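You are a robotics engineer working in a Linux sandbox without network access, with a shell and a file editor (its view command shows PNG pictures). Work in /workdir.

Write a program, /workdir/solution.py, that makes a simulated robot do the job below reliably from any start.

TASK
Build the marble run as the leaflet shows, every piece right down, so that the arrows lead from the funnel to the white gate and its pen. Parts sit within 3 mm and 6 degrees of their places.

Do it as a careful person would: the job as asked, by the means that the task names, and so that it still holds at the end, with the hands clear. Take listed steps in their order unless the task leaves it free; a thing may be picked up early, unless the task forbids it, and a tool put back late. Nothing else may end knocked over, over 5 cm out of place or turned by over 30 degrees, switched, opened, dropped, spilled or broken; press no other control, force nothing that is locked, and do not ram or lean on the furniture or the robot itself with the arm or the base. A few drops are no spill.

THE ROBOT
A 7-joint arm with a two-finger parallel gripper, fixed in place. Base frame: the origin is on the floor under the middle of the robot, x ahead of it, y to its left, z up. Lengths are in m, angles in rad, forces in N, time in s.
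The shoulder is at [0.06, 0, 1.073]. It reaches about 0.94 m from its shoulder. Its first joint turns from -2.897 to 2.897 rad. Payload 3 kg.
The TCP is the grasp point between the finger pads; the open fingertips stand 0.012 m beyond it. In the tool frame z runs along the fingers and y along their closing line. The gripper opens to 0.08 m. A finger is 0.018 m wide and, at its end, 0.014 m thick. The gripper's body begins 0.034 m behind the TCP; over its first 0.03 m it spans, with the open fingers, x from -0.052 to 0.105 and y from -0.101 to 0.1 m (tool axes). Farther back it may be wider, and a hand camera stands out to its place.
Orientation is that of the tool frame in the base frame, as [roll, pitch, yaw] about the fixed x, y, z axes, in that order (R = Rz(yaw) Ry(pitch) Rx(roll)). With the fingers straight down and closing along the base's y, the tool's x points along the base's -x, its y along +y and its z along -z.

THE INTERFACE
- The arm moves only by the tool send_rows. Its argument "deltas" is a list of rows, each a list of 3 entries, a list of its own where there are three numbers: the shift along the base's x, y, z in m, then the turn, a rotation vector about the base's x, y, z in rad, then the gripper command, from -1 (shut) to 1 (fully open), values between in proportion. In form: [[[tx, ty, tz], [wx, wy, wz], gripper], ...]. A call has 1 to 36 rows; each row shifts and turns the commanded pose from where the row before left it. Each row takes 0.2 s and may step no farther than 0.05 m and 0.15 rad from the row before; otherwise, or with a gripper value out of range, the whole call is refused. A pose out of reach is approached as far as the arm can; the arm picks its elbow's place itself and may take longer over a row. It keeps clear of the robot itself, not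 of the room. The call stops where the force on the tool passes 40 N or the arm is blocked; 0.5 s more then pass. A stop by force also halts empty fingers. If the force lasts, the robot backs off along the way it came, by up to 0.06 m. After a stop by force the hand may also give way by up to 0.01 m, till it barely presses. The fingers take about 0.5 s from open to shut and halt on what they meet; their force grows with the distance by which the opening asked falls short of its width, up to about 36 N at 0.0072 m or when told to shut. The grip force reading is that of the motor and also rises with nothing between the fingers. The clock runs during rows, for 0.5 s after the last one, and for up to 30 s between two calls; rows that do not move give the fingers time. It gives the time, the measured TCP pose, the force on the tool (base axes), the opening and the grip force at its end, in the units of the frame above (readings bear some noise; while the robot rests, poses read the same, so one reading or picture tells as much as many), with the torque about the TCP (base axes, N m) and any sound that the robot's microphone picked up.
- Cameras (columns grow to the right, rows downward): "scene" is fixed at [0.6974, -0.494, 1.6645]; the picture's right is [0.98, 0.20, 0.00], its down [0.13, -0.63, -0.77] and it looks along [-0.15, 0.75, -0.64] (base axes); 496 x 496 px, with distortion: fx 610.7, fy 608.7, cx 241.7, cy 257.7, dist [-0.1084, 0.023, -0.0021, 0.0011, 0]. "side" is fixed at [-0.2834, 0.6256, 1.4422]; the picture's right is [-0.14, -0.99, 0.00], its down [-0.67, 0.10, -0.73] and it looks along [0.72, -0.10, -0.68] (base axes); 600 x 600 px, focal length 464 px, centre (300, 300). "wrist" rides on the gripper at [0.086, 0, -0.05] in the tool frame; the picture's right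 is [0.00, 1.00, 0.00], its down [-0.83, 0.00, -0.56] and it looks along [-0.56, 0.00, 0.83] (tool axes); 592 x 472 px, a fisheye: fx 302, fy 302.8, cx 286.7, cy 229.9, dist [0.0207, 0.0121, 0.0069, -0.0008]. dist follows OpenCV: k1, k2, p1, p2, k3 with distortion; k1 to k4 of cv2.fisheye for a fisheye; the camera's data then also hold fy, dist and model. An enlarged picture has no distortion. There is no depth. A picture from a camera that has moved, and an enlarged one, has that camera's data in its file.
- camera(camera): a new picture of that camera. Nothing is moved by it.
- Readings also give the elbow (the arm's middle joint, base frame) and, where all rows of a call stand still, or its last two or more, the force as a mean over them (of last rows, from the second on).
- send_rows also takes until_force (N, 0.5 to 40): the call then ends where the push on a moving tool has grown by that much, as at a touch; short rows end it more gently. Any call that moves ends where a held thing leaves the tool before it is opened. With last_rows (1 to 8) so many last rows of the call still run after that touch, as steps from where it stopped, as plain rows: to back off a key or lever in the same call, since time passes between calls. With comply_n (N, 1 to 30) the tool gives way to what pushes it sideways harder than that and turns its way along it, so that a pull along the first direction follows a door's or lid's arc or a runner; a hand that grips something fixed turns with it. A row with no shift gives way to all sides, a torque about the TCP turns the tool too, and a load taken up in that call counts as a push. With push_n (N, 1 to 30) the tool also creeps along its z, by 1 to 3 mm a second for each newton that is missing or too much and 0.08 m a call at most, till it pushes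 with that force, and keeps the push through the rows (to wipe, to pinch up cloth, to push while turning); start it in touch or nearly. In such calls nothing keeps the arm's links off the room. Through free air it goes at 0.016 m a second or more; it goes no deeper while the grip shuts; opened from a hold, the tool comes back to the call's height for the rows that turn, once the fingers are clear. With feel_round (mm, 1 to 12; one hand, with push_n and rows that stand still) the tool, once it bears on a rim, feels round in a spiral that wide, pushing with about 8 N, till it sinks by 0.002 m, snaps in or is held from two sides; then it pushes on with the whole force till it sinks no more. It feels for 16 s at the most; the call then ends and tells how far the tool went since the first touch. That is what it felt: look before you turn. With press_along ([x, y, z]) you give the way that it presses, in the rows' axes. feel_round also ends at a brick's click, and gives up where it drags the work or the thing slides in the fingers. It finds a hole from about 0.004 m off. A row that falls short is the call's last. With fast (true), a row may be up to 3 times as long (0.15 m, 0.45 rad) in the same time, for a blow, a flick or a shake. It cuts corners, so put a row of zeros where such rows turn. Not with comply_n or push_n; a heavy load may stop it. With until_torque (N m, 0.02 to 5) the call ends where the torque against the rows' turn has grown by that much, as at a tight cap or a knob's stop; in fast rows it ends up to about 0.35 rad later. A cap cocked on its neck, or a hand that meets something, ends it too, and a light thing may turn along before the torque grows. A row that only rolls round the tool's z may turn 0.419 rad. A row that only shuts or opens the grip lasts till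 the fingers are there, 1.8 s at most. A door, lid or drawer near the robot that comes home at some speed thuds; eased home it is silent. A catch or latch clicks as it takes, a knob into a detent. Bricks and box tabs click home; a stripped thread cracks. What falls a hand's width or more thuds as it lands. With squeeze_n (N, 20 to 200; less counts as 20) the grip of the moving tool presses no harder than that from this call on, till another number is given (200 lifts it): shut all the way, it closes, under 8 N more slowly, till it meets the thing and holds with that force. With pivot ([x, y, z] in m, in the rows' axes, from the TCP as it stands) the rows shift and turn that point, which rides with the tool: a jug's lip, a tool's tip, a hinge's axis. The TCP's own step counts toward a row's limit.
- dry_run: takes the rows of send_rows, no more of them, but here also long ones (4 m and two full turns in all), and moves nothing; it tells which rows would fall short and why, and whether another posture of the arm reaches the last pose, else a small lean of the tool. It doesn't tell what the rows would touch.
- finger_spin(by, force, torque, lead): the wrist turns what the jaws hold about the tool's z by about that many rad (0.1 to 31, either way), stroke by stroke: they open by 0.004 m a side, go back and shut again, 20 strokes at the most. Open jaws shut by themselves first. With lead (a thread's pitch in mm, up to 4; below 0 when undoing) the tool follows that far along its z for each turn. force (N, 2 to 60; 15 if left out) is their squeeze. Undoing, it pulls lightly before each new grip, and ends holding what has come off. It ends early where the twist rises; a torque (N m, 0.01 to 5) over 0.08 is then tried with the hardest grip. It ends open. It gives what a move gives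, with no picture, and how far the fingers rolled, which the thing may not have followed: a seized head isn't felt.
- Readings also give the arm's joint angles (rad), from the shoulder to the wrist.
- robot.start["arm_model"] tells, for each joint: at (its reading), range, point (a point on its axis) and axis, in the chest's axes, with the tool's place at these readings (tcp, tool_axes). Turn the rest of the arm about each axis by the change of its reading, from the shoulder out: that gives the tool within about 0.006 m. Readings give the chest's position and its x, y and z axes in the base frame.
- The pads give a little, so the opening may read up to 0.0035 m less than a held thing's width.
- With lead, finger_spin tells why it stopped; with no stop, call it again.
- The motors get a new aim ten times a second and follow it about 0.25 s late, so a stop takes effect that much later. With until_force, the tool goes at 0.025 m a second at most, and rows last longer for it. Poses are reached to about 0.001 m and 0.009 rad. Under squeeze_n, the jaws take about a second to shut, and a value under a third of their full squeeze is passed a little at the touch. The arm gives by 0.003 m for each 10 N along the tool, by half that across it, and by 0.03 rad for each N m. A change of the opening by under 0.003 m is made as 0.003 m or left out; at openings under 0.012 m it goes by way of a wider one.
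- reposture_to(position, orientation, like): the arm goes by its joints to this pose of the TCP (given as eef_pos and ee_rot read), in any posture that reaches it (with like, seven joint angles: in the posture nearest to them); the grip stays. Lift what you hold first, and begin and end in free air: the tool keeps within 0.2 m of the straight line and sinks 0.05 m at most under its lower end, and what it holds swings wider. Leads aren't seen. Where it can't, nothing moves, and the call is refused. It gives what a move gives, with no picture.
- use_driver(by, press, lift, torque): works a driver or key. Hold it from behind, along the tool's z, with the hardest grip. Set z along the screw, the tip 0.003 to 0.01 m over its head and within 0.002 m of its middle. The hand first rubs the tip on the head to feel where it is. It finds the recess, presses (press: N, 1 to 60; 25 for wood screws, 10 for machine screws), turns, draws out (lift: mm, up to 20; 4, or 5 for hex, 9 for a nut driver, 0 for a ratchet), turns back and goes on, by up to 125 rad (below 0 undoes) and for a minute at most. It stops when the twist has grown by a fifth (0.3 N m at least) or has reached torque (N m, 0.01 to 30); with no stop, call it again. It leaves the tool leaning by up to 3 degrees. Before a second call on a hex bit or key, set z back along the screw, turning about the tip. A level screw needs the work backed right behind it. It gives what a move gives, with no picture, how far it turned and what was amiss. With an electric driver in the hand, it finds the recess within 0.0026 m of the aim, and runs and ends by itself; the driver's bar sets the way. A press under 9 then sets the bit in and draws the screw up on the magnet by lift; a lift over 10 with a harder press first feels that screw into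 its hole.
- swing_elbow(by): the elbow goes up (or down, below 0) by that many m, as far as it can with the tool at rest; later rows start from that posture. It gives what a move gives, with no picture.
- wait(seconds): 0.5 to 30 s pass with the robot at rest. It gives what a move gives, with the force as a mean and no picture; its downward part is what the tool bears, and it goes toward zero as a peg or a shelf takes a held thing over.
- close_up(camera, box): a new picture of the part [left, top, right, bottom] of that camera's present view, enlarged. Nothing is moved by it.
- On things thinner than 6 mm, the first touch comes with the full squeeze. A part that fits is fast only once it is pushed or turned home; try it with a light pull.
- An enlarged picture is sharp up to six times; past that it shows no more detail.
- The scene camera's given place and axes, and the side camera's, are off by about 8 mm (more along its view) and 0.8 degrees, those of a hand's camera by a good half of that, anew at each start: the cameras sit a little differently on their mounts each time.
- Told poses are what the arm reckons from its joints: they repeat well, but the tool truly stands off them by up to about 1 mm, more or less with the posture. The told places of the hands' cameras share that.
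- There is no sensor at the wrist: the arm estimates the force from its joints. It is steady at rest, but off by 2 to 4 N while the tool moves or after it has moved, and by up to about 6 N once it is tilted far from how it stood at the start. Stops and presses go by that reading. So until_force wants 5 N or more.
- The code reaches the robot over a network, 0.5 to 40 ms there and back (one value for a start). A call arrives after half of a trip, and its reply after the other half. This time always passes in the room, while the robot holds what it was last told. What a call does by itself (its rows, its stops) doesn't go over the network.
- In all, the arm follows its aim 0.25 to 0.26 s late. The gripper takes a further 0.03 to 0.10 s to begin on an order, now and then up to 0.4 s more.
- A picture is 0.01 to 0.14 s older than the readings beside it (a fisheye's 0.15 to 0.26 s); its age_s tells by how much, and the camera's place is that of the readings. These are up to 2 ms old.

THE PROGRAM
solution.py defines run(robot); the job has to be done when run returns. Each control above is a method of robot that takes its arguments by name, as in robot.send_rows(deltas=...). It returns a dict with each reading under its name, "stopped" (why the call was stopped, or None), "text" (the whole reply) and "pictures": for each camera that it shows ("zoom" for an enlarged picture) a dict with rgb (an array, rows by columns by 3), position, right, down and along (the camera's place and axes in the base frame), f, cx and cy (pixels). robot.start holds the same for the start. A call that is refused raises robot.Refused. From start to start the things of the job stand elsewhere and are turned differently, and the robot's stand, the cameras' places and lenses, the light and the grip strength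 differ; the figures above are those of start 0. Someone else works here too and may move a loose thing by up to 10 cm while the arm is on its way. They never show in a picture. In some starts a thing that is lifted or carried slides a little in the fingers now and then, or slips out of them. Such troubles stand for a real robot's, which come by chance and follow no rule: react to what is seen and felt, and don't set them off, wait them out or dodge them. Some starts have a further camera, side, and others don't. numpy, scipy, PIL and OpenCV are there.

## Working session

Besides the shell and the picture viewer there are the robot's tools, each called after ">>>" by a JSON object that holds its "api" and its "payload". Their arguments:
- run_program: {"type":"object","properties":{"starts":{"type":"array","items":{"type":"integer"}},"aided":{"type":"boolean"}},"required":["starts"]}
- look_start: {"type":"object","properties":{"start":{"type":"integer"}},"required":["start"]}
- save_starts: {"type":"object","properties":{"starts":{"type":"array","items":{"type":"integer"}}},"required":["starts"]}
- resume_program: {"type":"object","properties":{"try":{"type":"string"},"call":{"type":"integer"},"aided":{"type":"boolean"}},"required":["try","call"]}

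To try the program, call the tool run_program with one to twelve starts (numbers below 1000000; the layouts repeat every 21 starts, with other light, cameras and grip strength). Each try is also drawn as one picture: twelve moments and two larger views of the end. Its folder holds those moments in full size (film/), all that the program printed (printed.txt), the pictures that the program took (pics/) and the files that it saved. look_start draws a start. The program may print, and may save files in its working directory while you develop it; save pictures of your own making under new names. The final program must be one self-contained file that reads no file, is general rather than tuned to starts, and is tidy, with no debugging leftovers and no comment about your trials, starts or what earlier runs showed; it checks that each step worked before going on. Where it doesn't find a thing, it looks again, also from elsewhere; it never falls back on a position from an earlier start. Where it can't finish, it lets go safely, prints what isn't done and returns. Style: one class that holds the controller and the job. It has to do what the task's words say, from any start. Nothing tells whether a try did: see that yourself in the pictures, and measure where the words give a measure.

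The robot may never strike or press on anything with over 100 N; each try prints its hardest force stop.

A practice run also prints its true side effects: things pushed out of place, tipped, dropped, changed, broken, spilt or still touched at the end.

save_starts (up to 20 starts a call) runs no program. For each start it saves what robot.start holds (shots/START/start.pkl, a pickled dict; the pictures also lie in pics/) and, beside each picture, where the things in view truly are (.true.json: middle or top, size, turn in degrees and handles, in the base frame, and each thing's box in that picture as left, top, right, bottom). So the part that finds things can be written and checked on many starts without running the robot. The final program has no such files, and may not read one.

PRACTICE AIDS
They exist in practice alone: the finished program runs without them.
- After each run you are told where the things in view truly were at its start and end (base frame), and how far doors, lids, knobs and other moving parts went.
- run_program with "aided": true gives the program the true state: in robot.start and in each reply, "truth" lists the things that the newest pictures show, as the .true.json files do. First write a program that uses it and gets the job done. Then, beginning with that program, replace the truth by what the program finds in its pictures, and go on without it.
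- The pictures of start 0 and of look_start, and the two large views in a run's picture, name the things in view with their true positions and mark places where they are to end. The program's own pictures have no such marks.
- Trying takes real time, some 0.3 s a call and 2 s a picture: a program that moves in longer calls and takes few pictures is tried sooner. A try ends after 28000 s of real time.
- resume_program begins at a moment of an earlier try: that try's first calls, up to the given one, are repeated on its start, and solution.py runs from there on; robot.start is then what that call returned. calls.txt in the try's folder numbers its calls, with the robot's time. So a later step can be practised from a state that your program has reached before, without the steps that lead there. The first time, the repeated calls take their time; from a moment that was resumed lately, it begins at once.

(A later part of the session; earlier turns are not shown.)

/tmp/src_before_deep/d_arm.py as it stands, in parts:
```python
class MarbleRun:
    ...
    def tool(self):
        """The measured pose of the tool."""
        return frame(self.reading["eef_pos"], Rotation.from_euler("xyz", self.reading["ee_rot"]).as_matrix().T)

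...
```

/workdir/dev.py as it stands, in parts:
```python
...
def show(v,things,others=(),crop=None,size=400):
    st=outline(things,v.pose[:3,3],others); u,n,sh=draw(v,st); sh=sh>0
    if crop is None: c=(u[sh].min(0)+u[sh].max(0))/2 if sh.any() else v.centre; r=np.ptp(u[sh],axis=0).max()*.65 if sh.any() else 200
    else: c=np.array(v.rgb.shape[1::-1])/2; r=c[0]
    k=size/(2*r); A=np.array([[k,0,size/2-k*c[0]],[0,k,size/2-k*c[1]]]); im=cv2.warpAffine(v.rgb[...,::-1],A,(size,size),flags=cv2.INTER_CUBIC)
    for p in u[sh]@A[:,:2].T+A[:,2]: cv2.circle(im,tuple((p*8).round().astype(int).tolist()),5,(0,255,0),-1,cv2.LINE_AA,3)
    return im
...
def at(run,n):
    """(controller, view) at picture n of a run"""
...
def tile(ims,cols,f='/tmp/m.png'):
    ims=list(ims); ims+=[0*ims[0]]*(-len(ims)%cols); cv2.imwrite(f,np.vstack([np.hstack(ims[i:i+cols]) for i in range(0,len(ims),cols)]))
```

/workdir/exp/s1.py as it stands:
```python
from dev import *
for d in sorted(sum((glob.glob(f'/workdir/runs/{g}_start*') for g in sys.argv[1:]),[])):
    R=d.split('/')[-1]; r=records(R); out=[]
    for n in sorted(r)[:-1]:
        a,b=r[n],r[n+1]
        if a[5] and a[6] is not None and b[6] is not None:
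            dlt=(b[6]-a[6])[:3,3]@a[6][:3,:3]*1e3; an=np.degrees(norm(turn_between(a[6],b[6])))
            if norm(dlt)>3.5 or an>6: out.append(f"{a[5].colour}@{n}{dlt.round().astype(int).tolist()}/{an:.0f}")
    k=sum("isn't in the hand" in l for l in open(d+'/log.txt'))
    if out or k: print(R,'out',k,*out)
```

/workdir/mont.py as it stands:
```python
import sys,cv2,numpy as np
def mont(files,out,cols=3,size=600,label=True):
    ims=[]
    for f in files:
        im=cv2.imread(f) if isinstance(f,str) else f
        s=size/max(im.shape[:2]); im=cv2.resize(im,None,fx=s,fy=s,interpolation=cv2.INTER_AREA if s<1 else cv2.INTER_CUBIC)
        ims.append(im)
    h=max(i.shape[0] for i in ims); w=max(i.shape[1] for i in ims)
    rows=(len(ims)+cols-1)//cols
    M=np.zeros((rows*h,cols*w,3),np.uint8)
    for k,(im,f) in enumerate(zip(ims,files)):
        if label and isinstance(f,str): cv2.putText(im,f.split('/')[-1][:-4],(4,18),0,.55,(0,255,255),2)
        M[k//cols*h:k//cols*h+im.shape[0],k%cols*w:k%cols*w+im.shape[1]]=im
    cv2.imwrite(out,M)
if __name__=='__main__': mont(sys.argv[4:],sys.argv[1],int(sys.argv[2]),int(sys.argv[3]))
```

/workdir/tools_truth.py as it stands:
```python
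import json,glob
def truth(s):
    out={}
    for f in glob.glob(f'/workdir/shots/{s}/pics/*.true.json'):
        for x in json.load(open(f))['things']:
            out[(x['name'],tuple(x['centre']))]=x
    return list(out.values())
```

>>> {"api": "run_program", "payload": {"starts": [300,301,302,303,304,305,306,307,308,309,310,312]}}

```text
start 300: the program ran to its end; ended at 1190 s after 881 calls; force stops 0; side effects: none; picture: runs/031_start300/film.png
truly, at the start (base frame, m): marble run base middle [0.331, 0.503, 0.765], turned -39.0 degrees; blue marble tube middle [0.134, 0.424, 0.765], turned 140.0 degrees; blue marble tube middle [0.076, 0.646, 0.778], turned 120.0 degrees; white marble gate middle [0.351, 0.326, 0.778], turned -12.0 degrees; blue marble tube middle [0.065, 0.802, 0.772], turned -147.0 degrees; red marble chute middle [0.601, 0.438, 0.778], turned -48.0 degrees; green marble chute middle [0.201, 0.756, 0.778], turned -39.0 degrees; yellow marble tube middle [0.463, 0.302, 0.778], turned -160.0 degrees; orange marble chute middle [0.16, 0.704, 0.778], turned -39.0 degrees; yellow marble tube middle [0.528, 0.138, 0.772], turned 5.0 degrees; purple marble chute middle [0.564, 0.381, 0.778], turned -39.0 degrees; teal marble spire middle [0.0, 0.597, 0.78], turned 27.0 degrees; yellow marble tube middle [0.475, 0.361, 0.778], turned -39.0 degrees; pink marble funnel middle [0.541, 0.306, 0.777], turned -39.0 degrees; blue work board middle [0.335, 0.509, 0.751], turned -39.0 degrees
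truly, at the end (base frame, m): marble run base middle [0.331, 0.504, 0.765], turned -39.0 degrees; blue marble tube middle [0.258, 0.6, 0.828], turned 150.0 degrees; blue marble tube middle [0.258, 0.6, 0.79], turned 96.0 degrees; white marble gate middle [0.441, 0.453, 0.79], turned -39.0 degrees; blue marble tube middle [0.349, 0.527, 0.79], turned -84.0 degrees; red marble chute middle [0.395, 0.49, 0.828], turned -39.0 degrees; green marble chute middle [0.303, 0.563, 0.866], turned -39.0 degrees; yellow marble tube middle [0.441, 0.453, 0.904], turned 146.0 degrees; orange marble chute middle [0.304, 0.563, 0.905], turned 141.0 degrees; yellow marble tube middle [0.441, 0.452, 0.981], turned 17.0 degrees; purple marble chute middle [0.395, 0.49, 0.943], turned 141.0 degrees; teal marble spire middle [0.258, 0.6, 0.945], turned -17.0 degrees; yellow marble tube middle [0.44, 0.453, 0.866], turned -65.0 degrees; pink marble funnel middle [0.441, 0.453, 1.019], turned -75.0 degrees; blue work board middle [0.335, 0.509, 0.751], turned -39.0 degrees
Setback: the yellow tube isn't where it was.
The marble run is built.

start 301: the program ran to its end; ended at 1196 s after 879 calls; force stops 0; side effects: none; picture: runs/031_start301/film.png
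truly, at the start (base frame, m): marble run base middle [0.455, 0.327, 0.756], turned -52.0 degrees; blue marble tube middle [0.293, 0.296, 0.769], turned -50.0 degrees; blue marble tube middle [0.586, 0.386, 0.769], turned -63.0 degrees; white marble gate middle [0.457, 0.085, 0.769], turned -96.0 degrees; blue marble tube middle [0.232, 0.658, 0.763], turned 67.0 degrees; red marble chute middle [0.714, 0.22, 0.769], turned 93.0 degrees; green marble chute middle [0.394, 0.6, 0.769], turned -52.0 degrees; yellow marble tube middle [0.443, 0.177, 0.769], turned -142.0 degrees; orange marble chute middle [0.273, 0.502, 0.769], turned 25.0 degrees; yellow marble tube middle [0.615, -0.09, 0.763], turned 5.0 degrees; purple marble chute middle [0.652, 0.161, 0.769], turned -52.0 degrees; teal marble spire middle [0.398, 0.223, 0.771], turned -34.0 degrees; yellow marble tube middle [0.66, 0.353, 0.763], turned 44.0 degrees; pink marble funnel middle [0.575, 0.128, 0.768], turned 173.0 degrees; blue work board middle [0.46, 0.331, 0.744], turned -52.0 degrees
truly, at the end (base frame, m): marble run base middle [0.454, 0.327, 0.756], turned -51.0 degrees; blue marble tube middle [0.408, 0.428, 0.779], turned -109.0 degrees; blue marble tube middle [0.475, 0.344, 0.779], turned 146.0 degrees; white marble gate middle [0.542, 0.259, 0.779], turned -51.0 degrees; blue marble tube middle [0.408, 0.428, 0.814], turned 12.0 degrees; red marble chute middle [0.509, 0.301, 0.814], turned -52.0 degrees; green marble chute middle [0.441, 0.386, 0.85], turned -52.0 degrees; yellow marble tube middle [0.542, 0.259, 0.85], turned 166.0 degrees; orange marble chute middle [0.442, 0.386, 0.885], turned 128.0 degrees; yellow marble tube middle [0.542, 0.259, 0.885], turned 16.0 degrees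; purple marble chute middle [0.509, 0.302, 0.92], turned 128.0 degrees; teal marble spire middle [0.408, 0.429, 0.922], turned -88.0 degrees; yellow marble tube middle [0.542, 0.26, 0.955], turned 174.0 degrees; pink marble funnel middle [0.543, 0.259, 0.989], turned 132.0 degrees; blue work board middle [0.46, 0.331, 0.744], turned -52.0 degrees
Setback: the yellow tube isn't in the hand.
The marble run is built.

start 302: the program ran to its end; ended at 1135 s after 829 calls; force stops 0; side effects: none; picture: runs/031_start302/film.png
truly, at the start (base frame, m): marble run base middle [0.407, 0.434, 0.755], turned -39.0 degrees; blue marble tube middle [0.103, 0.524, 0.767], turned -105.0 degrees; blue marble tube middle [0.154, 0.592, 0.767], turned 79.0 degrees; white marble gate middle [0.511, 0.139, 0.761], turned -101.0 degrees; blue marble tube middle [0.22, 0.425, 0.767], turned 67.0 degrees; red marble chute middle [0.699, 0.443, 0.764], turned 28.0 degrees; green marble chute middle [0.269, 0.69, 0.767], turned -39.0 degrees; yellow marble tube middle [0.419, 0.212, 0.761], turned 54.0 degrees; orange marble chute middle [0.229, 0.639, 0.767], turned -39.0 degrees; yellow marble tube middle [0.372, 0.248, 0.761], turned -25.0 degrees; purple marble chute middle [0.647, 0.305, 0.767], turned -39.0 degrees; teal marble spire middle [0.123, 0.796, 0.752], turned 94.0 degrees; yellow marble tube middle [0.591, 0.451, 0.767], turned 68.0 degrees; pink marble funnel middle [0.625, 0.23, 0.766], turned -39.0 degrees; blue work board middle [0.411, 0.439, 0.742], turned -39.0 degrees
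truly, at the end (base frame, m): marble run base middle [0.407, 0.434, 0.755], turned -39.0 degrees; blue marble tube middle [0.342, 0.521, 0.812], turned -143.0 degrees; blue marble tube middle [0.424, 0.454, 0.777], turned -118.0 degrees; white marble gate middle [0.506, 0.388, 0.777], turned -39.0 degrees; blue marble tube middle [0.341, 0.52, 0.777], turned 22.0 degrees; red marble chute middle [0.465, 0.421, 0.812], turned -39.0 degrees; green marble chute middle [0.383, 0.488, 0.846], turned -39.0 degrees; yellow marble tube middle [0.507, 0.388, 0.95], turned 38.0 degrees; orange marble chute middle [0.383, 0.488, 0.881], turned 141.0 degrees; yellow marble tube middle [0.507, 0.389, 0.881], turned -35.0 degrees; purple marble chute middle [0.465, 0.422, 0.915], turned 141.0 degrees; teal marble spire middle [0.341, 0.521, 0.917], turned 28.0 degrees; yellow marble tube middle [0.507, 0.388, 0.846], turned 29.0 degrees; pink marble funnel middle [0.507, 0.388, 0.983], turned -79.0 degrees; blue work board middle [0.411, 0.439, 0.742], turned -39.0 degrees
Setback: the yellow tube isn't where it was.
The marble run is built.

start 303: the program ran to its end; ended at 2290 s after 1450 calls; force stops 1, the hardest at 84 N; side effects: marble chute5 is still touched; picture: runs/031_start303/film.png
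truly, at the start (base frame, m): marble run base middle [0.466, 0.333, 0.758], turned -52.0 degrees; blue marble tube middle [0.344, 0.3, 0.771], turned 78.0 degrees; blue marble tube middle [0.265, 0.627, 0.771], turned -175.0 degrees; white marble gate middle [0.482, 0.144, 0.771], turned 4.0 degrees; blue marble tube middle [0.198, 0.476, 0.771], turned -21.0 degrees; red marble chute middle [0.693, 0.295, 0.771], turned -49.0 degrees; green marble chute middle [0.4, 0.606, 0.771], turned -52.0 degrees; yellow marble tube middle [0.513, 0.051, 0.771], turned 36.0 degrees; orange marble chute middle [0.309, 0.549, 0.771], turned 29.0 degrees; yellow marble tube middle [0.578, -0.094, 0.758], turned 85.0 degrees; purple marble chute middle [0.782, 0.155, 0.769], turned -133.0 degrees; teal marble spire middle [0.295, 0.755, 0.755], turned -2.0 degrees; yellow marble tube middle [0.695, -0.019, 0.758], turned 33.0 degrees; pink marble funnel middle [0.623, 0.097, 0.77], turned -52.0 degrees; blue work board middle [0.471, 0.337, 0.745], turned -52.0 degrees
truly, at the end (base frame, m): marble run base middle [0.466, 0.333, 0.758], turned -52.0 degrees; blue marble tube middle [0.416, 0.444, 0.783], turned 9.0 degrees; blue marble tube middle [0.416, 0.444, 0.821], turned 127.0 degrees; white marble gate middle [0.561, 0.26, 0.783], turned -50.0 degrees; blue marble tube middle [0.488, 0.351, 0.783], turned -38.0 degrees; red marble chute middle [0.566, 0.359, 0.991], turned -9.0 degrees; green marble chute middle [0.4, 0.606, 0.771], turned -52.0 degrees; yellow marble tube middle [0.513, 0.051, 0.771], turned 36.0 degrees; orange marble chute middle [0.309, 0.549, 0.771], turned 29.0 degrees; yellow marble tube middle [0.578, -0.094, 0.758], turned 85.0 degrees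; purple marble chute middle [0.782, 0.155, 0.769], turned -133.0 degrees; teal marble spire middle [0.295, 0.755, 0.755], turned -2.0 degrees; yellow marble tube middle [0.695, -0.019, 0.758], turned 33.0 degrees; pink marble funnel middle [0.623, 0.097, 0.77], turned -52.0 degrees; blue work board middle [0.471, 0.337, 0.745], turned -52.0 degrees; marble run leaflet middle [0.572, 0.708, 0.874], turned -51.0 degrees
Setback: the red chute has nearly slid out of the hand.
Setback: no red chute was found.
Setback: no red chute was found.
Setback: no red chute was found.
Setback: no red chute was found.
Setback: no red chute was found.
Setback: no red chute was found.
Setback: no red chute was found.
Setback: no red chute was found.
Setback: no red chute was found.
Not built in: red chute, green chute, yellow tube, orange chute, yellow tube, teal spire, purple chute, yellow tube, pink funnel.

start 304: the program ran to its end; ended at 1083 s after 786 calls; force stops 0; side effects: none; picture: runs/031_start304/film.png
truly, at the start (base frame, m): marble run base middle [0.652, 0.039, 0.756], turned 3.0 degrees; blue marble tube middle [0.469, 0.309, 0.762], turned 35.0 degrees; blue marble tube middle [0.629, 0.268, 0.768], turned -6.0 degrees; white marble gate middle [0.57, -0.199, 0.768], turned 35.0 degrees; blue marble tube middle [0.478, 0.244, 0.762], turned 157.0 degrees; red marble chute middle [0.862, -0.273, 0.765], turned -8.0 degrees; green marble chute middle [0.755, 0.208, 0.768], turned -85.0 degrees; yellow marble tube middle [0.533, -0.343, 0.762], turned -145.0 degrees; orange marble chute middle [0.69, 0.202, 0.768], turned -85.0 degrees; yellow marble tube middle [0.53, -0.268, 0.762], turned 136.0 degrees; purple marble chute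 middle [0.738, -0.314, 0.768], turned -85.0 degrees; teal marble spire middle [0.487, 0.164, 0.764], turned 67.0 degrees; yellow marble tube middle [0.807, -0.366, 0.768], turned -174.0 degrees; pink marble funnel middle [0.67, -0.35, 0.767], turned -85.0 degrees; jacket middle [0.365, 0.677, 1.063], turned 10.0 degrees
truly, at the end (base frame, m): marble run base middle [0.653, 0.039, 0.756], turned 3.0 degrees; blue marble tube middle [0.55, 0.059, 0.811], turned -19.0 degrees; blue marble tube middle [0.652, 0.064, 0.778], turned 77.0 degrees; white marble gate middle [0.754, 0.069, 0.778], turned 2.0 degrees; blue marble tube middle [0.55, 0.06, 0.778], turned 160.0 degrees; red marble chute middle [0.703, 0.066, 0.811], turned 2.0 degrees; green marble chute middle [0.601, 0.061, 0.845], turned 3.0 degrees; yellow marble tube middle [0.755, 0.069, 0.945], turned 89.0 degrees; orange marble chute middle [0.602, 0.061, 0.878], turned -177.0 degrees; yellow marble tube middle [0.754, 0.069, 0.845], turned 147.0 degrees; purple marble chute middle [0.704, 0.066, 0.911], turned -177.0 degrees; teal marble spire middle [0.551, 0.059, 0.913], turned 111.0 degrees; yellow marble tube middle [0.755, 0.069, 0.878], turned -152.0 degrees; pink marble funnel middle [0.755, 0.069, 0.977], turned -78.0 degrees; blue work board middle [0.673, -0.06, 0.744], turned -85.0 degrees
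The marble run is built.

start 305: the program ran to its end; ended at 1103 s after 807 calls; force stops 0; side effects: none; picture: runs/031_start305/film.png
truly, at the start (base frame, m): marble run base middle [0.691, -0.047, 0.751], turned -84.0 degrees; blue marble tube middle [0.565, 0.132, 0.763], turned 127.0 degrees; blue marble tube middle [0.648, 0.15, 0.763], turned -84.0 degrees; white marble gate middle [0.522, -0.238, 0.751], turned 99.0 degrees; blue marble tube middle [0.571, 0.057, 0.763], turned -96.0 degrees; red marble chute middle [0.904, -0.322, 0.761], turned -51.0 degrees; green marble chute middle [0.783, 0.222, 0.763], turned -84.0 degrees; yellow marble tube middle [0.567, -0.152, 0.763], turned -67.0 degrees; orange marble chute middle [0.665, 0.273, 0.763], turned 101.0 degrees; yellow marble tube middle [0.597, -0.456, 0.757], turned -30.0 degrees; purple marble chute middle [0.855, -0.152, 0.761], turned 149.0 degrees; teal marble spire middle [0.565, 0.341, 0.759], turned -119.0 degrees; yellow marble tube middle [0.764, -0.319, 0.763], turned -72.0 degrees; pink marble funnel middle [0.668, -0.304, 0.762], turned 118.0 degrees; blue work board middle [0.698, -0.046, 0.739], turned -84.0 degrees
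truly, at the end (base frame, m): marble run base middle [0.691, -0.047, 0.751], turned -84.0 degrees; blue marble tube middle [0.707, 0.057, 0.806], turned 95.0 degrees; blue marble tube middle [0.707, 0.057, 0.773], turned -175.0 degrees; white marble gate middle [0.728, -0.146, 0.773], turned -84.0 degrees; blue marble tube middle [0.717, -0.045, 0.773], turned -84.0 degrees; red marble chute middle [0.723, -0.095, 0.806], turned -84.0 degrees; green marble chute middle [0.713, 0.006, 0.84], turned -84.0 degrees; yellow marble tube middle [0.728, -0.146, 0.84], turned -145.0 degrees; orange marble chute middle [0.713, 0.006, 0.873], turned 96.0 degrees; yellow marble tube middle [0.728, -0.146, 0.939], turned -106.0 degrees; purple marble chute middle [0.723, -0.095, 0.906], turned 95.0 degrees; teal marble spire middle [0.708, 0.057, 0.908], turned 167.0 degrees; yellow marble tube middle [0.728, -0.146, 0.873], turned -106.0 degrees; pink marble funnel middle [0.727, -0.147, 0.972], turned 78.0 degrees; blue work board middle [0.699, -0.046, 0.739], turned -84.0 degrees; marble run leaflet middle [0.962, 0.238, 0.869], turned -90.0 degrees
The marble run is built.

start 306: the program ran to its end; ended at 1177 s after 857 calls; force stops 0; side effects: none; picture: runs/031_start306/film.png
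truly, at the start (base frame, m): marble run base middle [0.449, 0.484, 0.753], turned -42.0 degrees; blue marble tube middle [0.344, 0.363, 0.759], turned -30.0 degrees; blue marble tube middle [0.199, 0.652, 0.765], turned -69.0 degrees; white marble gate middle [0.448, 0.273, 0.759], turned -93.0 degrees; blue marble tube middle [0.225, 0.449, 0.753], turned -132.0 degrees; red marble chute middle [0.588, 0.584, 0.762], turned -127.0 degrees; green marble chute middle [0.286, 0.786, 0.765], turned -39.0 degrees; yellow marble tube middle [0.642, 0.158, 0.765], turned -75.0 degrees; orange marble chute middle [0.282, 0.699, 0.765], turned -42.0 degrees; yellow marble tube middle [0.539, 0.18, 0.759], turned -156.0 degrees; purple marble chute middle [0.658, 0.53, 0.762], turned -125.0 degrees; teal marble spire middle [0.155, 0.716, 0.767], turned -169.0 degrees; yellow marble tube middle [0.594, 0.367, 0.765], turned 74.0 degrees; pink marble funnel middle [0.656, 0.269, 0.764], turned -42.0 degrees; blue work board middle [0.454, 0.489, 0.741], turned -42.0 degrees
truly, at the end (base frame, m): marble run base middle [0.449, 0.484, 0.753], turned -42.0 degrees; blue marble tube middle [0.466, 0.504, 0.775], turned -60.0 degrees; blue marble tube middle [0.389, 0.572, 0.775], turned -91.0 degrees; white marble gate middle [0.544, 0.436, 0.775], turned -42.0 degrees; blue marble tube middle [0.389, 0.572, 0.808], turned 137.0 degrees; red marble chute middle [0.505, 0.47, 0.808], turned -42.0 degrees; green marble chute middle [0.428, 0.538, 0.842], turned -40.0 degrees; yellow marble tube middle [0.544, 0.436, 0.942], turned -124.0 degrees; orange marble chute middle [0.428, 0.538, 0.875], turned 140.0 degrees; yellow marble tube middle [0.544, 0.436, 0.875],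 turned 164.0 degrees; purple marble chute middle [0.506, 0.471, 0.909], turned 138.0 degrees; teal marble spire middle [0.389, 0.571, 0.911], turned 151.0 degrees; yellow marble tube middle [0.544, 0.436, 0.842], turned 44.0 degrees; pink marble funnel middle [0.543, 0.436, 0.975], turned -89.0 degrees; blue work board middle [0.454, 0.489, 0.741], turned -42.0 degrees
Setback: the blue tube isn't where it was.
The marble run is built.

start 307: the program ran to its end; ended at 2196 s after 1438 calls; force stops 0; side effects: marble tube4 is still touched; picture: runs/031_start307/film.png
truly, at the start (base frame, m): marble run base middle [0.435, 0.368, 0.764], turned -45.0 degrees; blue marble tube middle [0.108, 0.509, 0.777], turned 128.0 degrees; blue marble tube middle [0.242, 0.495, 0.777], turned 53.0 degrees; white marble gate middle [0.392, 0.144, 0.765], turned 136.0 degrees; blue marble tube middle [0.235, 0.389, 0.777], turned -26.0 degrees; red marble chute middle [0.628, 0.373, 0.777], turned -29.0 degrees; green marble chute middle [0.341, 0.632, 0.777], turned -45.0 degrees; yellow marble tube middle [0.47, 0.077, 0.765], turned -53.0 degrees; orange marble chute middle [0.293, 0.584, 0.777], turned -45.0 degrees; yellow marble tube middle [0.626, -0.018, 0.771], turned 84.0 degrees; purple marble chute middle [0.732, 0.259, 0.774], turned -156.0 degrees; teal marble spire middle [0.137, 0.668, 0.761], turned -130.0 degrees; yellow marble tube middle [0.601, 0.221, 0.777], turned -108.0 degrees; pink marble funnel middle [0.616, 0.15, 0.776], turned -45.0 degrees; blue work board middle [0.44, 0.373, 0.752], turned -45.0 degrees
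truly, at the end (base frame, m): marble run base middle [0.435, 0.366, 0.764], turned -45.0 degrees; blue marble tube middle [0.454, 0.385, 0.788], turned 82.0 degrees; blue marble tube middle [0.378, 0.462, 0.788], turned -12.0 degrees; white marble gate middle [0.531, 0.308, 0.788], turned -45.0 degrees; blue marble tube middle [0.104, 0.091, 0.155], turned -22.0 degrees; red marble chute middle [0.628, 0.373, 0.777], turned -29.0 degrees; green marble chute middle [0.341, 0.632, 0.777], turned -45.0 degrees; yellow marble tube middle [0.47, 0.077, 0.765], turned -53.0 degrees; orange marble chute middle [0.293, 0.584, 0.777], turned -45.0 degrees; yellow marble tube middle [0.626, -0.018, 0.771], turned 84.0 degrees; purple marble chute middle [0.732, 0.259, 0.774], turned -156.0 degrees; teal marble spire middle [0.137, 0.668, 0.761], turned -130.0 degrees; yellow marble tube middle [0.601, 0.221, 0.777], turned -108.0 degrees; pink marble funnel middle [0.616, 0.15, 0.776], turned -45.0 degrees; blue work board middle [0.44, 0.373, 0.752], turned -45.0 degrees; marble run leaflet middle [0.483, 0.811, 0.882], turned -50.0 degrees
Setback: the blue tube isn't in the hand.
Setback: no blue tube was found.
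Setback: no blue tube was found.
Setback: no blue tube was found.
Setback: no blue tube was found.
Setback: no blue tube was found.
Setback: no blue tube was found.
Setback: no blue tube was found.
Setback: no blue tube was found.
Setback: no blue tube was found.
Setback: no blue tube was found.
Not built in: blue tube, red chute, green chute, yellow tube, orange chute, yellow tube, teal spire, purple chute, yellow tube, pink funnel.

start 308: the program ran to its end; ended at 1213 s after 858 calls; force stops 0; side effects: none; picture: runs/031_start308/film.png
truly, at the start (base frame, m): marble run base middle [0.385, 0.335, 0.757], turned 59.0 degrees; blue marble tube middle [0.089, 0.606, 0.764], turned -19.0 degrees; blue marble tube middle [0.244, 0.47, 0.77], turned -49.0 degrees; white marble gate middle [0.355, 0.104, 0.758], turned 120.0 degrees; blue marble tube middle [0.166, 0.449, 0.77], turned 16.0 degrees; red marble chute middle [0.633, 0.237, 0.77], turned 132.0 degrees; green marble chute middle [0.266, 0.664, 0.767], turned 149.0 degrees; yellow marble tube middle [0.434, 0.161, 0.77], turned -39.0 degrees; orange marble chute middle [0.261, 0.56, 0.77], turned -49.0 degrees; yellow marble tube middle [0.624, -0.033, 0.764], turned -159.0 degrees; purple marble chute middle [0.6, 0.173, 0.77], turned -49.0 degrees; teal marble spire middle [0.167, 0.653, 0.766], turned -36.0 degrees; yellow marble tube middle [0.537, 0.25, 0.77], turned -82.0 degrees; pink marble funnel middle [0.582, 0.099, 0.769], turned -51.0 degrees; blue work board middle [0.398, 0.338, 0.745], turned -49.0 degrees
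truly, at the end (base frame, m): marble run base middle [0.384, 0.335, 0.757], turned 59.0 degrees; blue marble tube middle [0.307, 0.258, 0.815], turned -33.0 degrees; blue marble tube middle [0.306, 0.258, 0.78], turned -63.0 degrees; white marble gate middle [0.416, 0.441, 0.78], turned 59.0 degrees; blue marble tube middle [0.361, 0.349, 0.78], turned -5.0 degrees; red marble chute middle [0.389, 0.395, 0.815], turned 59.0 degrees; green marble chute middle [0.334, 0.303, 0.85], turned 59.0 degrees; yellow marble tube middle [0.416, 0.442, 0.885], turned 18.0 degrees; orange marble chute middle [0.335, 0.303, 0.885], turned -121.0 degrees; yellow marble tube middle [0.416, 0.442, 0.955], turned -84.0 degrees; purple marble chute middle [0.389, 0.395, 0.92], turned -120.0 degrees; teal marble spire middle [0.308, 0.258, 0.922], turned 146.0 degrees; yellow marble tube middle [0.416, 0.441, 0.85], turned 69.0 degrees; pink marble funnel middle [0.416, 0.442, 0.989], turned -41.0 degrees; blue work board middle [0.398, 0.338, 0.745], turned -49.0 degrees
Setback: the pink funnel isn't in the hand.
The marble run is built.

start 309: the program ran to its end; ended at 1645 s after 1150 calls; force stops 0; side effects: none; picture: runs/031_start309/film.png
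truly, at the start (base frame, m): marble run base middle [0.374, 0.354, 0.763], turned -41.0 degrees; blue marble tube middle [0.04, 0.49, 0.776], turned -73.0 degrees; blue marble tube middle [0.182, 0.538, 0.776], turned 83.0 degrees; white marble gate middle [0.509, 0.119, 0.776], turned 55.0 degrees; blue marble tube middle [0.155, 0.389, 0.776], turned -16.0 degrees; red marble chute middle [0.69, 0.022, 0.763], turned -135.0 degrees; green marble chute middle [0.293, 0.609, 0.776], turned -45.0 degrees; yellow marble tube middle [0.378, 0.18, 0.776], turned 46.0 degrees; orange marble chute middle [0.244, 0.561, 0.776], turned -45.0 degrees; yellow marble tube middle [0.492, 0.054, 0.776], turned -41.0 degrees; purple marble chute middle [0.519, 0.229, 0.776], turned -140.0 degrees; teal marble spire middle [0.195, 0.344, 0.778], turned 92.0 degrees; yellow marble tube middle [0.703, 0.311, 0.763], turned 139.0 degrees; pink marble funnel middle [0.589, 0.144, 0.775], turned -59.0 degrees; blue work board middle [0.4, 0.342, 0.749], turned -45.0 degrees
truly, at the end (base frame, m): marble run base middle [0.374, 0.353, 0.763], turned -41.0 degrees; blue marble tube middle [0.306, 0.453, 0.826], turned -37.0 degrees; blue marble tube middle [0.306, 0.453, 0.788], turned 78.0 degrees; white marble gate middle [0.481, 0.298, 0.788], turned -41.0 degrees; blue marble tube middle [0.393, 0.375, 0.788], turned -67.0 degrees; red marble chute middle [0.437, 0.336, 0.826], turned -41.0 degrees; green marble chute middle [0.35, 0.414, 0.864], turned -41.0 degrees; yellow marble tube middle [0.481, 0.298, 0.864], turned 31.0 degrees; orange marble chute middle [0.349, 0.414, 0.902], turned 139.0 degrees; yellow marble tube middle [0.481, 0.298, 0.902], turned -99.0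 degrees; purple marble chute middle [0.437, 0.337, 0.94], turned 139.0 degrees; teal marble spire middle [0.305, 0.452, 0.942], turned 54.0 degrees; yellow marble tube middle [0.481, 0.299, 0.978], turned -39.0 degrees; pink marble funnel middle [0.481, 0.299, 1.015], turned -97.0 degrees; blue work board middle [0.4, 0.342, 0.749], turned -45.0 degrees
Setback: the blue tube isn't in the hand.
Setback: the fingers met something on their way down.
Setback: the fingers met something on their way down.
Setback: the fingers met something on their way down.
Setback: the fingers met something on their way down.
The marble run is built.

start 310: the program ran to its end; ended at 1294 s after 938 calls; force stops 0; side effects: none; picture: runs/031_start310/film.png
truly, at the start (base frame, m): marble run base middle [0.335, 0.419, 0.758], turned -41.0 degrees; blue marble tube middle [0.136, 0.438, 0.771], turned 163.0 degrees; blue marble tube middle [0.484, 0.479, 0.771], turned 28.0 degrees; white marble gate middle [0.39, 0.238, 0.771], turned 48.0 degrees; blue marble tube middle [-0.023, 0.61, 0.766], turned -56.0 degrees; red marble chute middle [0.607, 0.398, 0.769], turned 159.0 degrees; green marble chute middle [0.228, 0.676, 0.771], turned -41.0 degrees; yellow marble tube middle [0.425, 0.119, 0.766], turned -146.0 degrees; orange marble chute middle [0.135, 0.609, 0.771], turned 56.0 degrees; yellow marble tube middle [0.548, 0.041, 0.758], turned -54.0 degrees; purple marble chute middle [0.557, 0.293, 0.771], turned -41.0 degrees; teal marble spire middle [0.088, 0.501, 0.773], turned 128.0 degrees; yellow marble tube middle [0.594, 0.108, 0.766], turned 81.0 degrees; pink marble funnel middle [0.502, 0.25, 0.77], turned 158.0 degrees
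truly, at the end (base frame, m): marble run base middle [0.263, 0.372, 0.758], turned -27.0 degrees; blue marble tube middle [0.171, 0.452, 0.783], turned 123.0 degrees; blue marble tube middle [0.276, 0.399, 0.783], turned 87.0 degrees; white marble gate middle [0.381, 0.345, 0.783], turned -27.0 degrees; blue marble tube middle [0.171, 0.452, 0.822], turned -168.0 degrees; red marble chute middle [0.328, 0.373, 0.822], turned -27.0 degrees; green marble chute middle [0.223, 0.426, 0.86], turned -26.0 degrees; yellow marble tube middle [0.381, 0.346, 0.86], turned 172.0 degrees; orange marble chute middle [0.224, 0.426, 0.899], turned 154.0 degrees; yellow marble tube middle [0.381, 0.346, 0.976], turned 72.0 degrees; purple marble chute middle [0.329, 0.373, 0.937], turned 153.0 degrees; teal marble spire middle [0.17, 0.452, 0.939], turned 104.0 degrees; yellow marble tube middle [0.381, 0.346, 0.899], turned 58.0 degrees; pink marble funnel middle [0.382, 0.346, 1.013], turned 131.0 degrees; blue work board middle [0.34, 0.424, 0.744], turned -41.0 degrees
Setback: the blue tube has nearly slid out of the hand.
Setback: the teal spire has slid too far in the hand.
The marble run is built.

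start 312: the program ran to its end; ended at 1337 s after 965 calls; force stops 0; side effects: none; picture: runs/031_start312/film.png
truly, at the start (base frame, m): marble run base middle [0.513, -0.195, 0.751], turned 146.0 degrees; blue marble tube middle [0.451, 0.183, 0.764], turned 96.0 degrees; blue marble tube middle [0.511, 0.049, 0.764], turned -124.0 degrees; white marble gate middle [0.407, -0.351, 0.764], turned -148.0 degrees; blue marble tube middle [0.442, 0.091, 0.764], turned 160.0 degrees; red marble chute middle [0.695, -0.446, 0.762], turned 165.0 degrees; green marble chute middle [0.689, 0.063, 0.764], turned -95.0 degrees; yellow marble tube middle [0.402, -0.468, 0.764], turned 137.0 degrees; orange marble chute middle [0.617, 0.109, 0.764], turned -107.0 degrees; yellow marble tube middle [0.391, -0.597, 0.752], turned 176.0 degrees; purple marble chute middle [0.575, -0.454, 0.764], turned -95.0 degrees; teal marble spire middle [0.444, 0.0, 0.766], turned 30.0 degrees; yellow marble tube middle [0.703, -0.515, 0.758], turned -154.0 degrees; pink marble funnel middle [0.477, -0.443, 0.763], turned -179.0 degrees; blue work board middle [0.556, -0.189, 0.738], turned -95.0 degrees
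truly, at the end (base frame, m): marble run base middle [0.513, -0.196, 0.751], turned 146.0 degrees; blue marble tube middle [0.591, -0.281, 0.811], turned 39.0 degrees; blue marble tube middle [0.59, -0.281, 0.775], turned -171.0 degrees; white marble gate middle [0.405, -0.157, 0.775], turned 147.0 degrees; blue marble tube middle [0.498, -0.219, 0.775], turned 42.0 degrees; red marble chute middle [0.451, -0.189, 0.811], turned 147.0 degrees; green marble chute middle [0.545, -0.25, 0.848], turned 146.0 degrees; yellow marble tube middle [0.405, -0.158, 0.848], turned 157.0 degrees; orange marble chute middle [0.545, -0.25, 0.884], turned -34.0 degrees; yellow marble tube middle [0.406, -0.158, 0.957], turned 7.0 degrees; purple marble chute middle [0.452, -0.188, 0.921], turned -33.0 degrees; teal marble spire middle [0.591, -0.282, 0.923], turned -179.0 degrees; yellow marble tube middle [0.405, -0.158, 0.884], turned -32.0 degrees; pink marble funnel middle [0.406, -0.158, 0.992], turned -31.0 degrees; blue work board middle [0.556, -0.189, 0.738], turned -95.0 degrees
Setback: the green chute isn't in the hand.
Setback: the yellow tube isn't where it was.
The marble run is built.
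```

```bash
cd /workdir; ./py exp/s1.py 031; R=runs/031_start303; grep -v " app \|refit shows" $R/log.txt | grep -A14 "PLAN 4" | head -16 | cut -c1-230;  python lg.py 031 310 | cut -c1-200; python lg.py 031 307 | head -6 | cut -c1-200;  python lg.py 031 309 -b -q | cut -c1-200
```

```text
031_start301 out 1
031_start303 out 0 red@67[-3, 1, 6]/3 red@68[-4, -2, 4]/6
031_start304 out 0 green@88[1, 0, -18]/1
031_start306 out 0 pink@184[1, 0, -19]/0
031_start307 out 1
031_start308 out 1 white@45[6, -1, -1]/3 white@51[3, 1, -10]/19 pink@180[2, 0, -20]/2
031_start309 out 1
031_start312 out 1 yellow@189[3, -1, -3]/1
[479] PLAN 4 red chute (692.9 295.2 772.7) tilt 0 final hold (0.3 -0.0 17.9) leans (5.2 5.0) clock 373.4
[484]    refit pick red 0.80 (-0.0 -0.2 0.0)(-0.1 -0.1 -0.1) [66]
[489]   lower (-0.4) xy (0.4 -0.3)
[492]   grip 0.0255 24.9
[504]    refit polish red 0.46 (0.0 0.0 -0.0)(0.3 0.1 -0.0) [67]
[504]    refit socket_pose blue 0.00 (0.0 0.0 0.0)(0.0 0.0 0.0) [67]
[504]    refit socket_pose white 0.77 (-0.7 -0.6 0.2)(1.0 0.4 0.4) [67]
[516]    refit polish red 0.71 (0.0 -0.0 -0.0)(0.2 -0.0 0.0) [68]
[532] SETBACK the red chute has nearly slid out of the hand (12.1 -37.3 59.5) pic 68 lower>follow>check_grip
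[537] LOGBUG travel TypeError('<lambda>() takes 3 positional arguments but 4 were given')
[542]   lower (-4.6) xy (0.6 -0.5)
[605]   track True (-0.2 0.3 -0.9)(-0.1 -0.0 -0.1) 0.41
[624]    refit find_askew red 0.13 (1.6 0.9 -0.9)(3.0 -3.1 -0.2) [78, 80]
[624]    refit find_askew red 0.05 (0.1 0.2 0.3)(0.9 -2.0 2.3) [78, 80]
[643]   inspect red () False pic 80
== 031_start310
SURVEY scale 1.0722 base (335.6 419.0 758.7) (-41.4) missing []
0 blue t1 fin (9.7 10.0)  L-1.0 w34.2 L-0.5 seat[0.3, -0.0, -0.3]
1 blue t0 fin (4.9 5.0)  L-1.4 w34.2
[292] SETBACK the blue tube has nearly slid out of the hand (-8.3 31.6 64.1) pic 33 travel>follow>check_grip
[300] LOGBUG travel TypeError(<lambda>() takes 3 positional arguments but 4 were given)
 L30.2 <track True (-78.4 -42.9 -0.8)(0.2 -0.2 14.4) 0.62>
[362]   review 8 [] pic 45
SURVEY scale 1.0722 base (263.3 372.0 758.6) (-27.0) missing []
1 blue t1 fin (9.3 10.0)  L-0.8 w34.8 L0.0 seat[-0.5, -0.1, -0.3]
2 white t0 fin (19.7 20.0)  L-0.8 w33.9 L-0.2 seat[0.1, 0.2, -0.0] yaw-0.2
3 blue t0 fin (5.1 5.0)  L0.4 w33.9 L0.0 seat[-0.7, -0.1, -0.3]
4 red t3 fin (2.4 5.0)  L-0.9 w25.8 L-0.1 seat[-0.7, -0.3, 0.1] yaw-0.2
5 green t0 fin (4.9 5.0)  L-1.0 w25.8 L0.2 seat[0.3, 0.1, 0.1] yaw0.3
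6 yellow t0 fin (15.0 15.0)  L-0.6 w34.8 L0.1 seat[-0.8, 0.1, -0.6]
7 orange t0 fin (0.1 0.0)  L-0.6 w25.8 L0.2 seat[0.0, 0.1, -0.4] yaw0.9
8 yellow t0 fin (4.9 5.0)  L-0.4 w34.5 L0.5 seat[-0.2, -0.1, -0.8]
9 teal t4 fin (9.3 5.0)  L-0.7 w33.3
[1134] SETBACK the teal spire has slid too far in the hand (-72.1 115.6 230.3) pic 143 advance>insert>tool_for
[1145] LOGBUG travel TypeError(<lambda>() takes 3 positional arguments but 4 were given)
 L1.6
[1205]   review 8 [] pic 151
SURVEY scale 1.0722 base (263.3 372.5 759.0) (-27.0) missing []
9 teal t0 fin (0.4 0.0)  L-0.6 w33.0 L-0.1 seat[-0.6, -0.4, -1.0]
10 purple t0 fin (4.9 5.0)  L-0.3 w25.2 L0.0 seat[0.4, 1.0, -0.4] yaw-0.2
11 yellow t90 park (50.0 40.0)  L-0.5 w33.9 L0.5
11 yellow t0 fin (5.2 5.0)  L-0.5 w34.5 L0.3 seat[-0.3, -0.6, -0.2]
12 pink t0 fin (19.8 20.0)  L-0.1 w62.1 L-0.0 seat[-0.2, 0.9, -0.8] seat[-0.6, -0.5, -1.1]
[1698] END 13 clock 1294.0
   min swings 18 find -0.03 refi 0.64 pick 0.67 poli 0.6 sock 0.0 track 0.5 show -0.06 worst [1.3, -0.2]
== 031_start307
SURVEY scale 0.9787 base (434.0 367.3 764.0) (-45.4) missing []
0 blue t2 fin (7.4 5.0)  L-0.2 w32.0 L0.1 seat[-0.1, -0.2, -0.5]
1 blue t0 fin (10.2 10.0)  L-0.4 w32.0 SLIP[3, 4, 9]
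[352]   review 8 [blue] pic 41
[377]   inspect blue (0.48,) False pic 45
== 031_start309
0 blue t0 fin (4.8 5.0)  L-0.0 w34.4 SLIP[0, 27, 9]
[257]   review 8 [blue] pic 30
4 red t90 park (44.8 45.0)  L11.5
[576] SETBACK the fingers met something on their way down (-78.1 -448.2 27.5) pic 79 build>advance>pick
[630]   review 8 [] pic 87
4 red t90 park (45.0 45.0)  L11.7
[656] SETBACK the fingers met something on their way down (-78.3 -447.2 27.3) pic 92 build>advance>pick
[707]   review 8 [] pic 100
4 red t90 park (45.0 45.0)  L10.9
[737] SETBACK the fingers met something on their way down (-78.8 -447.1 26.3) pic 105 build>advance>pick
[788]   review 8 [] pic 113
4 red t90 park (44.8 45.0)  L11.5
[818] SETBACK the fingers met something on their way down (-78.8 -445.5 27.3) pic 118 build>advance>pick
[874]   review 8 [] pic 126
10 purple t0 fin (0.1 0.0)  L-0.0 w25.4 L4.8 seat[-0.0, 0.1, 0.0] yaw-0.1
[1917] END 13 clock 1645.1
   min find 0.72 refi 0.73 pick 0.72 swings 15 track 0.52 show 0.49 poli 0.62 sock 0.0 worst [1.1, 2.4]
```

```bash
cd /workdir && cat > /tmp/a.py <<'E'
from dev import *
ims=[]; R='031_start303'
def raw(R,n): return cv2.resize(at(R,n)[1].rgb[...,::-1],(400,400))
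def ov(R,n): return cv2.resize(cv2.imread(f'/workdir/runs/{R}/v{n:03d}.jpg'),(400,400))
s,v=at(R,67); p=s.held; p.pose=s.tool()@inv(s.hold); print(s.width,at(R,68)[0].width); ims+=[show(v,[p],crop=1),ov(R,67),ov(R,68),raw(R,69)]
R='031_start310'
ims+=[raw(R,30),raw(R,32),raw(R,33),ov(R,143)]
R='031_start309'
ims+=[ov(R,76),ov(R,78),ov(R,79),ov(R,131)]
tile(ims,4)
E
./py /tmp/a.py; grep -v " app \|refit shows" runs/031_start309/log.txt | grep -B3 -A2 "PLAN 4" | cut -c1-200 | sed -n '1,6p;29,42p'; grep -v "refit shows" runs/031_start310/log.txt | grep -A12 "PLAN 1 " | head -14 | cut -c1-200
```

```text
0.0255 0.0255
[560]    refit find_askew red 0.77 (-0.3 0.6 0.3)(-0.3 -0.2 -0.1) [76, 78]
[560]    refit find_askew red 0.77 (-0.3 0.6 0.3)(-0.3 -0.2 -0.1) [76, 78]
[563]    refit refine red 0.77 (0.0 -0.0 -0.0)(0.0 0.0 0.0) [76, 78]
[566] PLAN 4 red chute (691.5 20.8 763.6) tilt 90 park(584.3 28.7 752.7) hold (58.2 -4.9 42.0) leans (44.8 45.0) clock 478.9
[572]    refit pick red 0.80 (0.5 -0.1 -0.1)(0.1 0.1 0.0) [79]
[576]   lower (11.5) xy (-0.2 0.1)
[894]    refit find_askew red 0.79 (-0.5 0.4 0.0)(-0.0 -0.0 -0.2) [128, 130]
[895]    refit find_askew red 0.79 (-0.5 0.4 0.0)(-0.0 -0.0 -0.2) [128, 130]
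[897]    refit refine red 0.79 (0.0 -0.0 -0.0)(0.0 0.0 -0.0) [128, 130]
[900] PLAN 4 red chute (689.1 22.7 763.5) tilt 90 park(584.3 28.7 752.7) hold (58.2 -2.1 48.7) leans (44.8 45.0) clock 827.5
[907]    refit pick red 0.79 (0.3 -0.0 -0.1)(0.1 0.1 0.0) [131]
[910]   lower (-0.4) xy (-0.6 -0.3)
--
[960]    refit find_askew red 0.84 (-0.6 -0.2 0.4)(-0.9 1.0 -1.1) [134, 136]
[961]    refit find_askew red 0.84 (-0.9 1.6 0.4)(0.1 0.0 -1.1) [134, 136]
[962]    refit refine red 0.84 (0.0 0.0 -0.0)(0.0 0.0 -0.0) [134, 136]
[963] PLAN 4 red chute (583.4 29.6 778.4) tilt 0 final hold (0.5 0.0 17.8) leans (10.0 10.0) clock 881.3
[969]    refit pick red 0.83 (-0.3 -0.2 -0.3)(0.1 0.1 0.1) [137]
[974]   lower (-0.3) xy (-0.7 0.1)
[273] PLAN 1 blue tube (484.3 478.8 773.8) tilt 0 final hold (-0.0 0.3 26.6) leans (4.9 5.0) clock 195.4
[278]    refit pick blue 0.77 (-0.1 -0.1 0.3)(-0.2 0.1 -1.8) [33]
[279]     app (0.4 -0.2 -0.2) (1.8 5.0 -0.9)
[279]     app (-0.4 -0.3 -0.4) (2.1 -5.2 -0.0)
[280]     app (-0.3 -0.4 0.6) (2.1 -5.2 -0.0)
[280]     app (-0.2 -0.4 0.6) (-6.2 4.7 -0.9)
[281]     app (0.2 1.1 -0.5) (1.0 -2.2 -0.3)
[283]   lower (-1.4) xy (-0.0 0.3)
[285]   grip 0.0342 33.0
[292] SETBACK the blue tube has nearly slid out of the hand (-8.3 31.6 64.1) pic 33 travel>follow>check_grip
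[300] LOGBUG travel TypeError('<lambda>() takes 3 positional arguments but 4 were given')
[303]   lower (30.2) xy (-0.1 0.8)
[346]   track True (-78.4 -42.9 -0.8)(0.2 -0.2 14.4) 0.62
--
```

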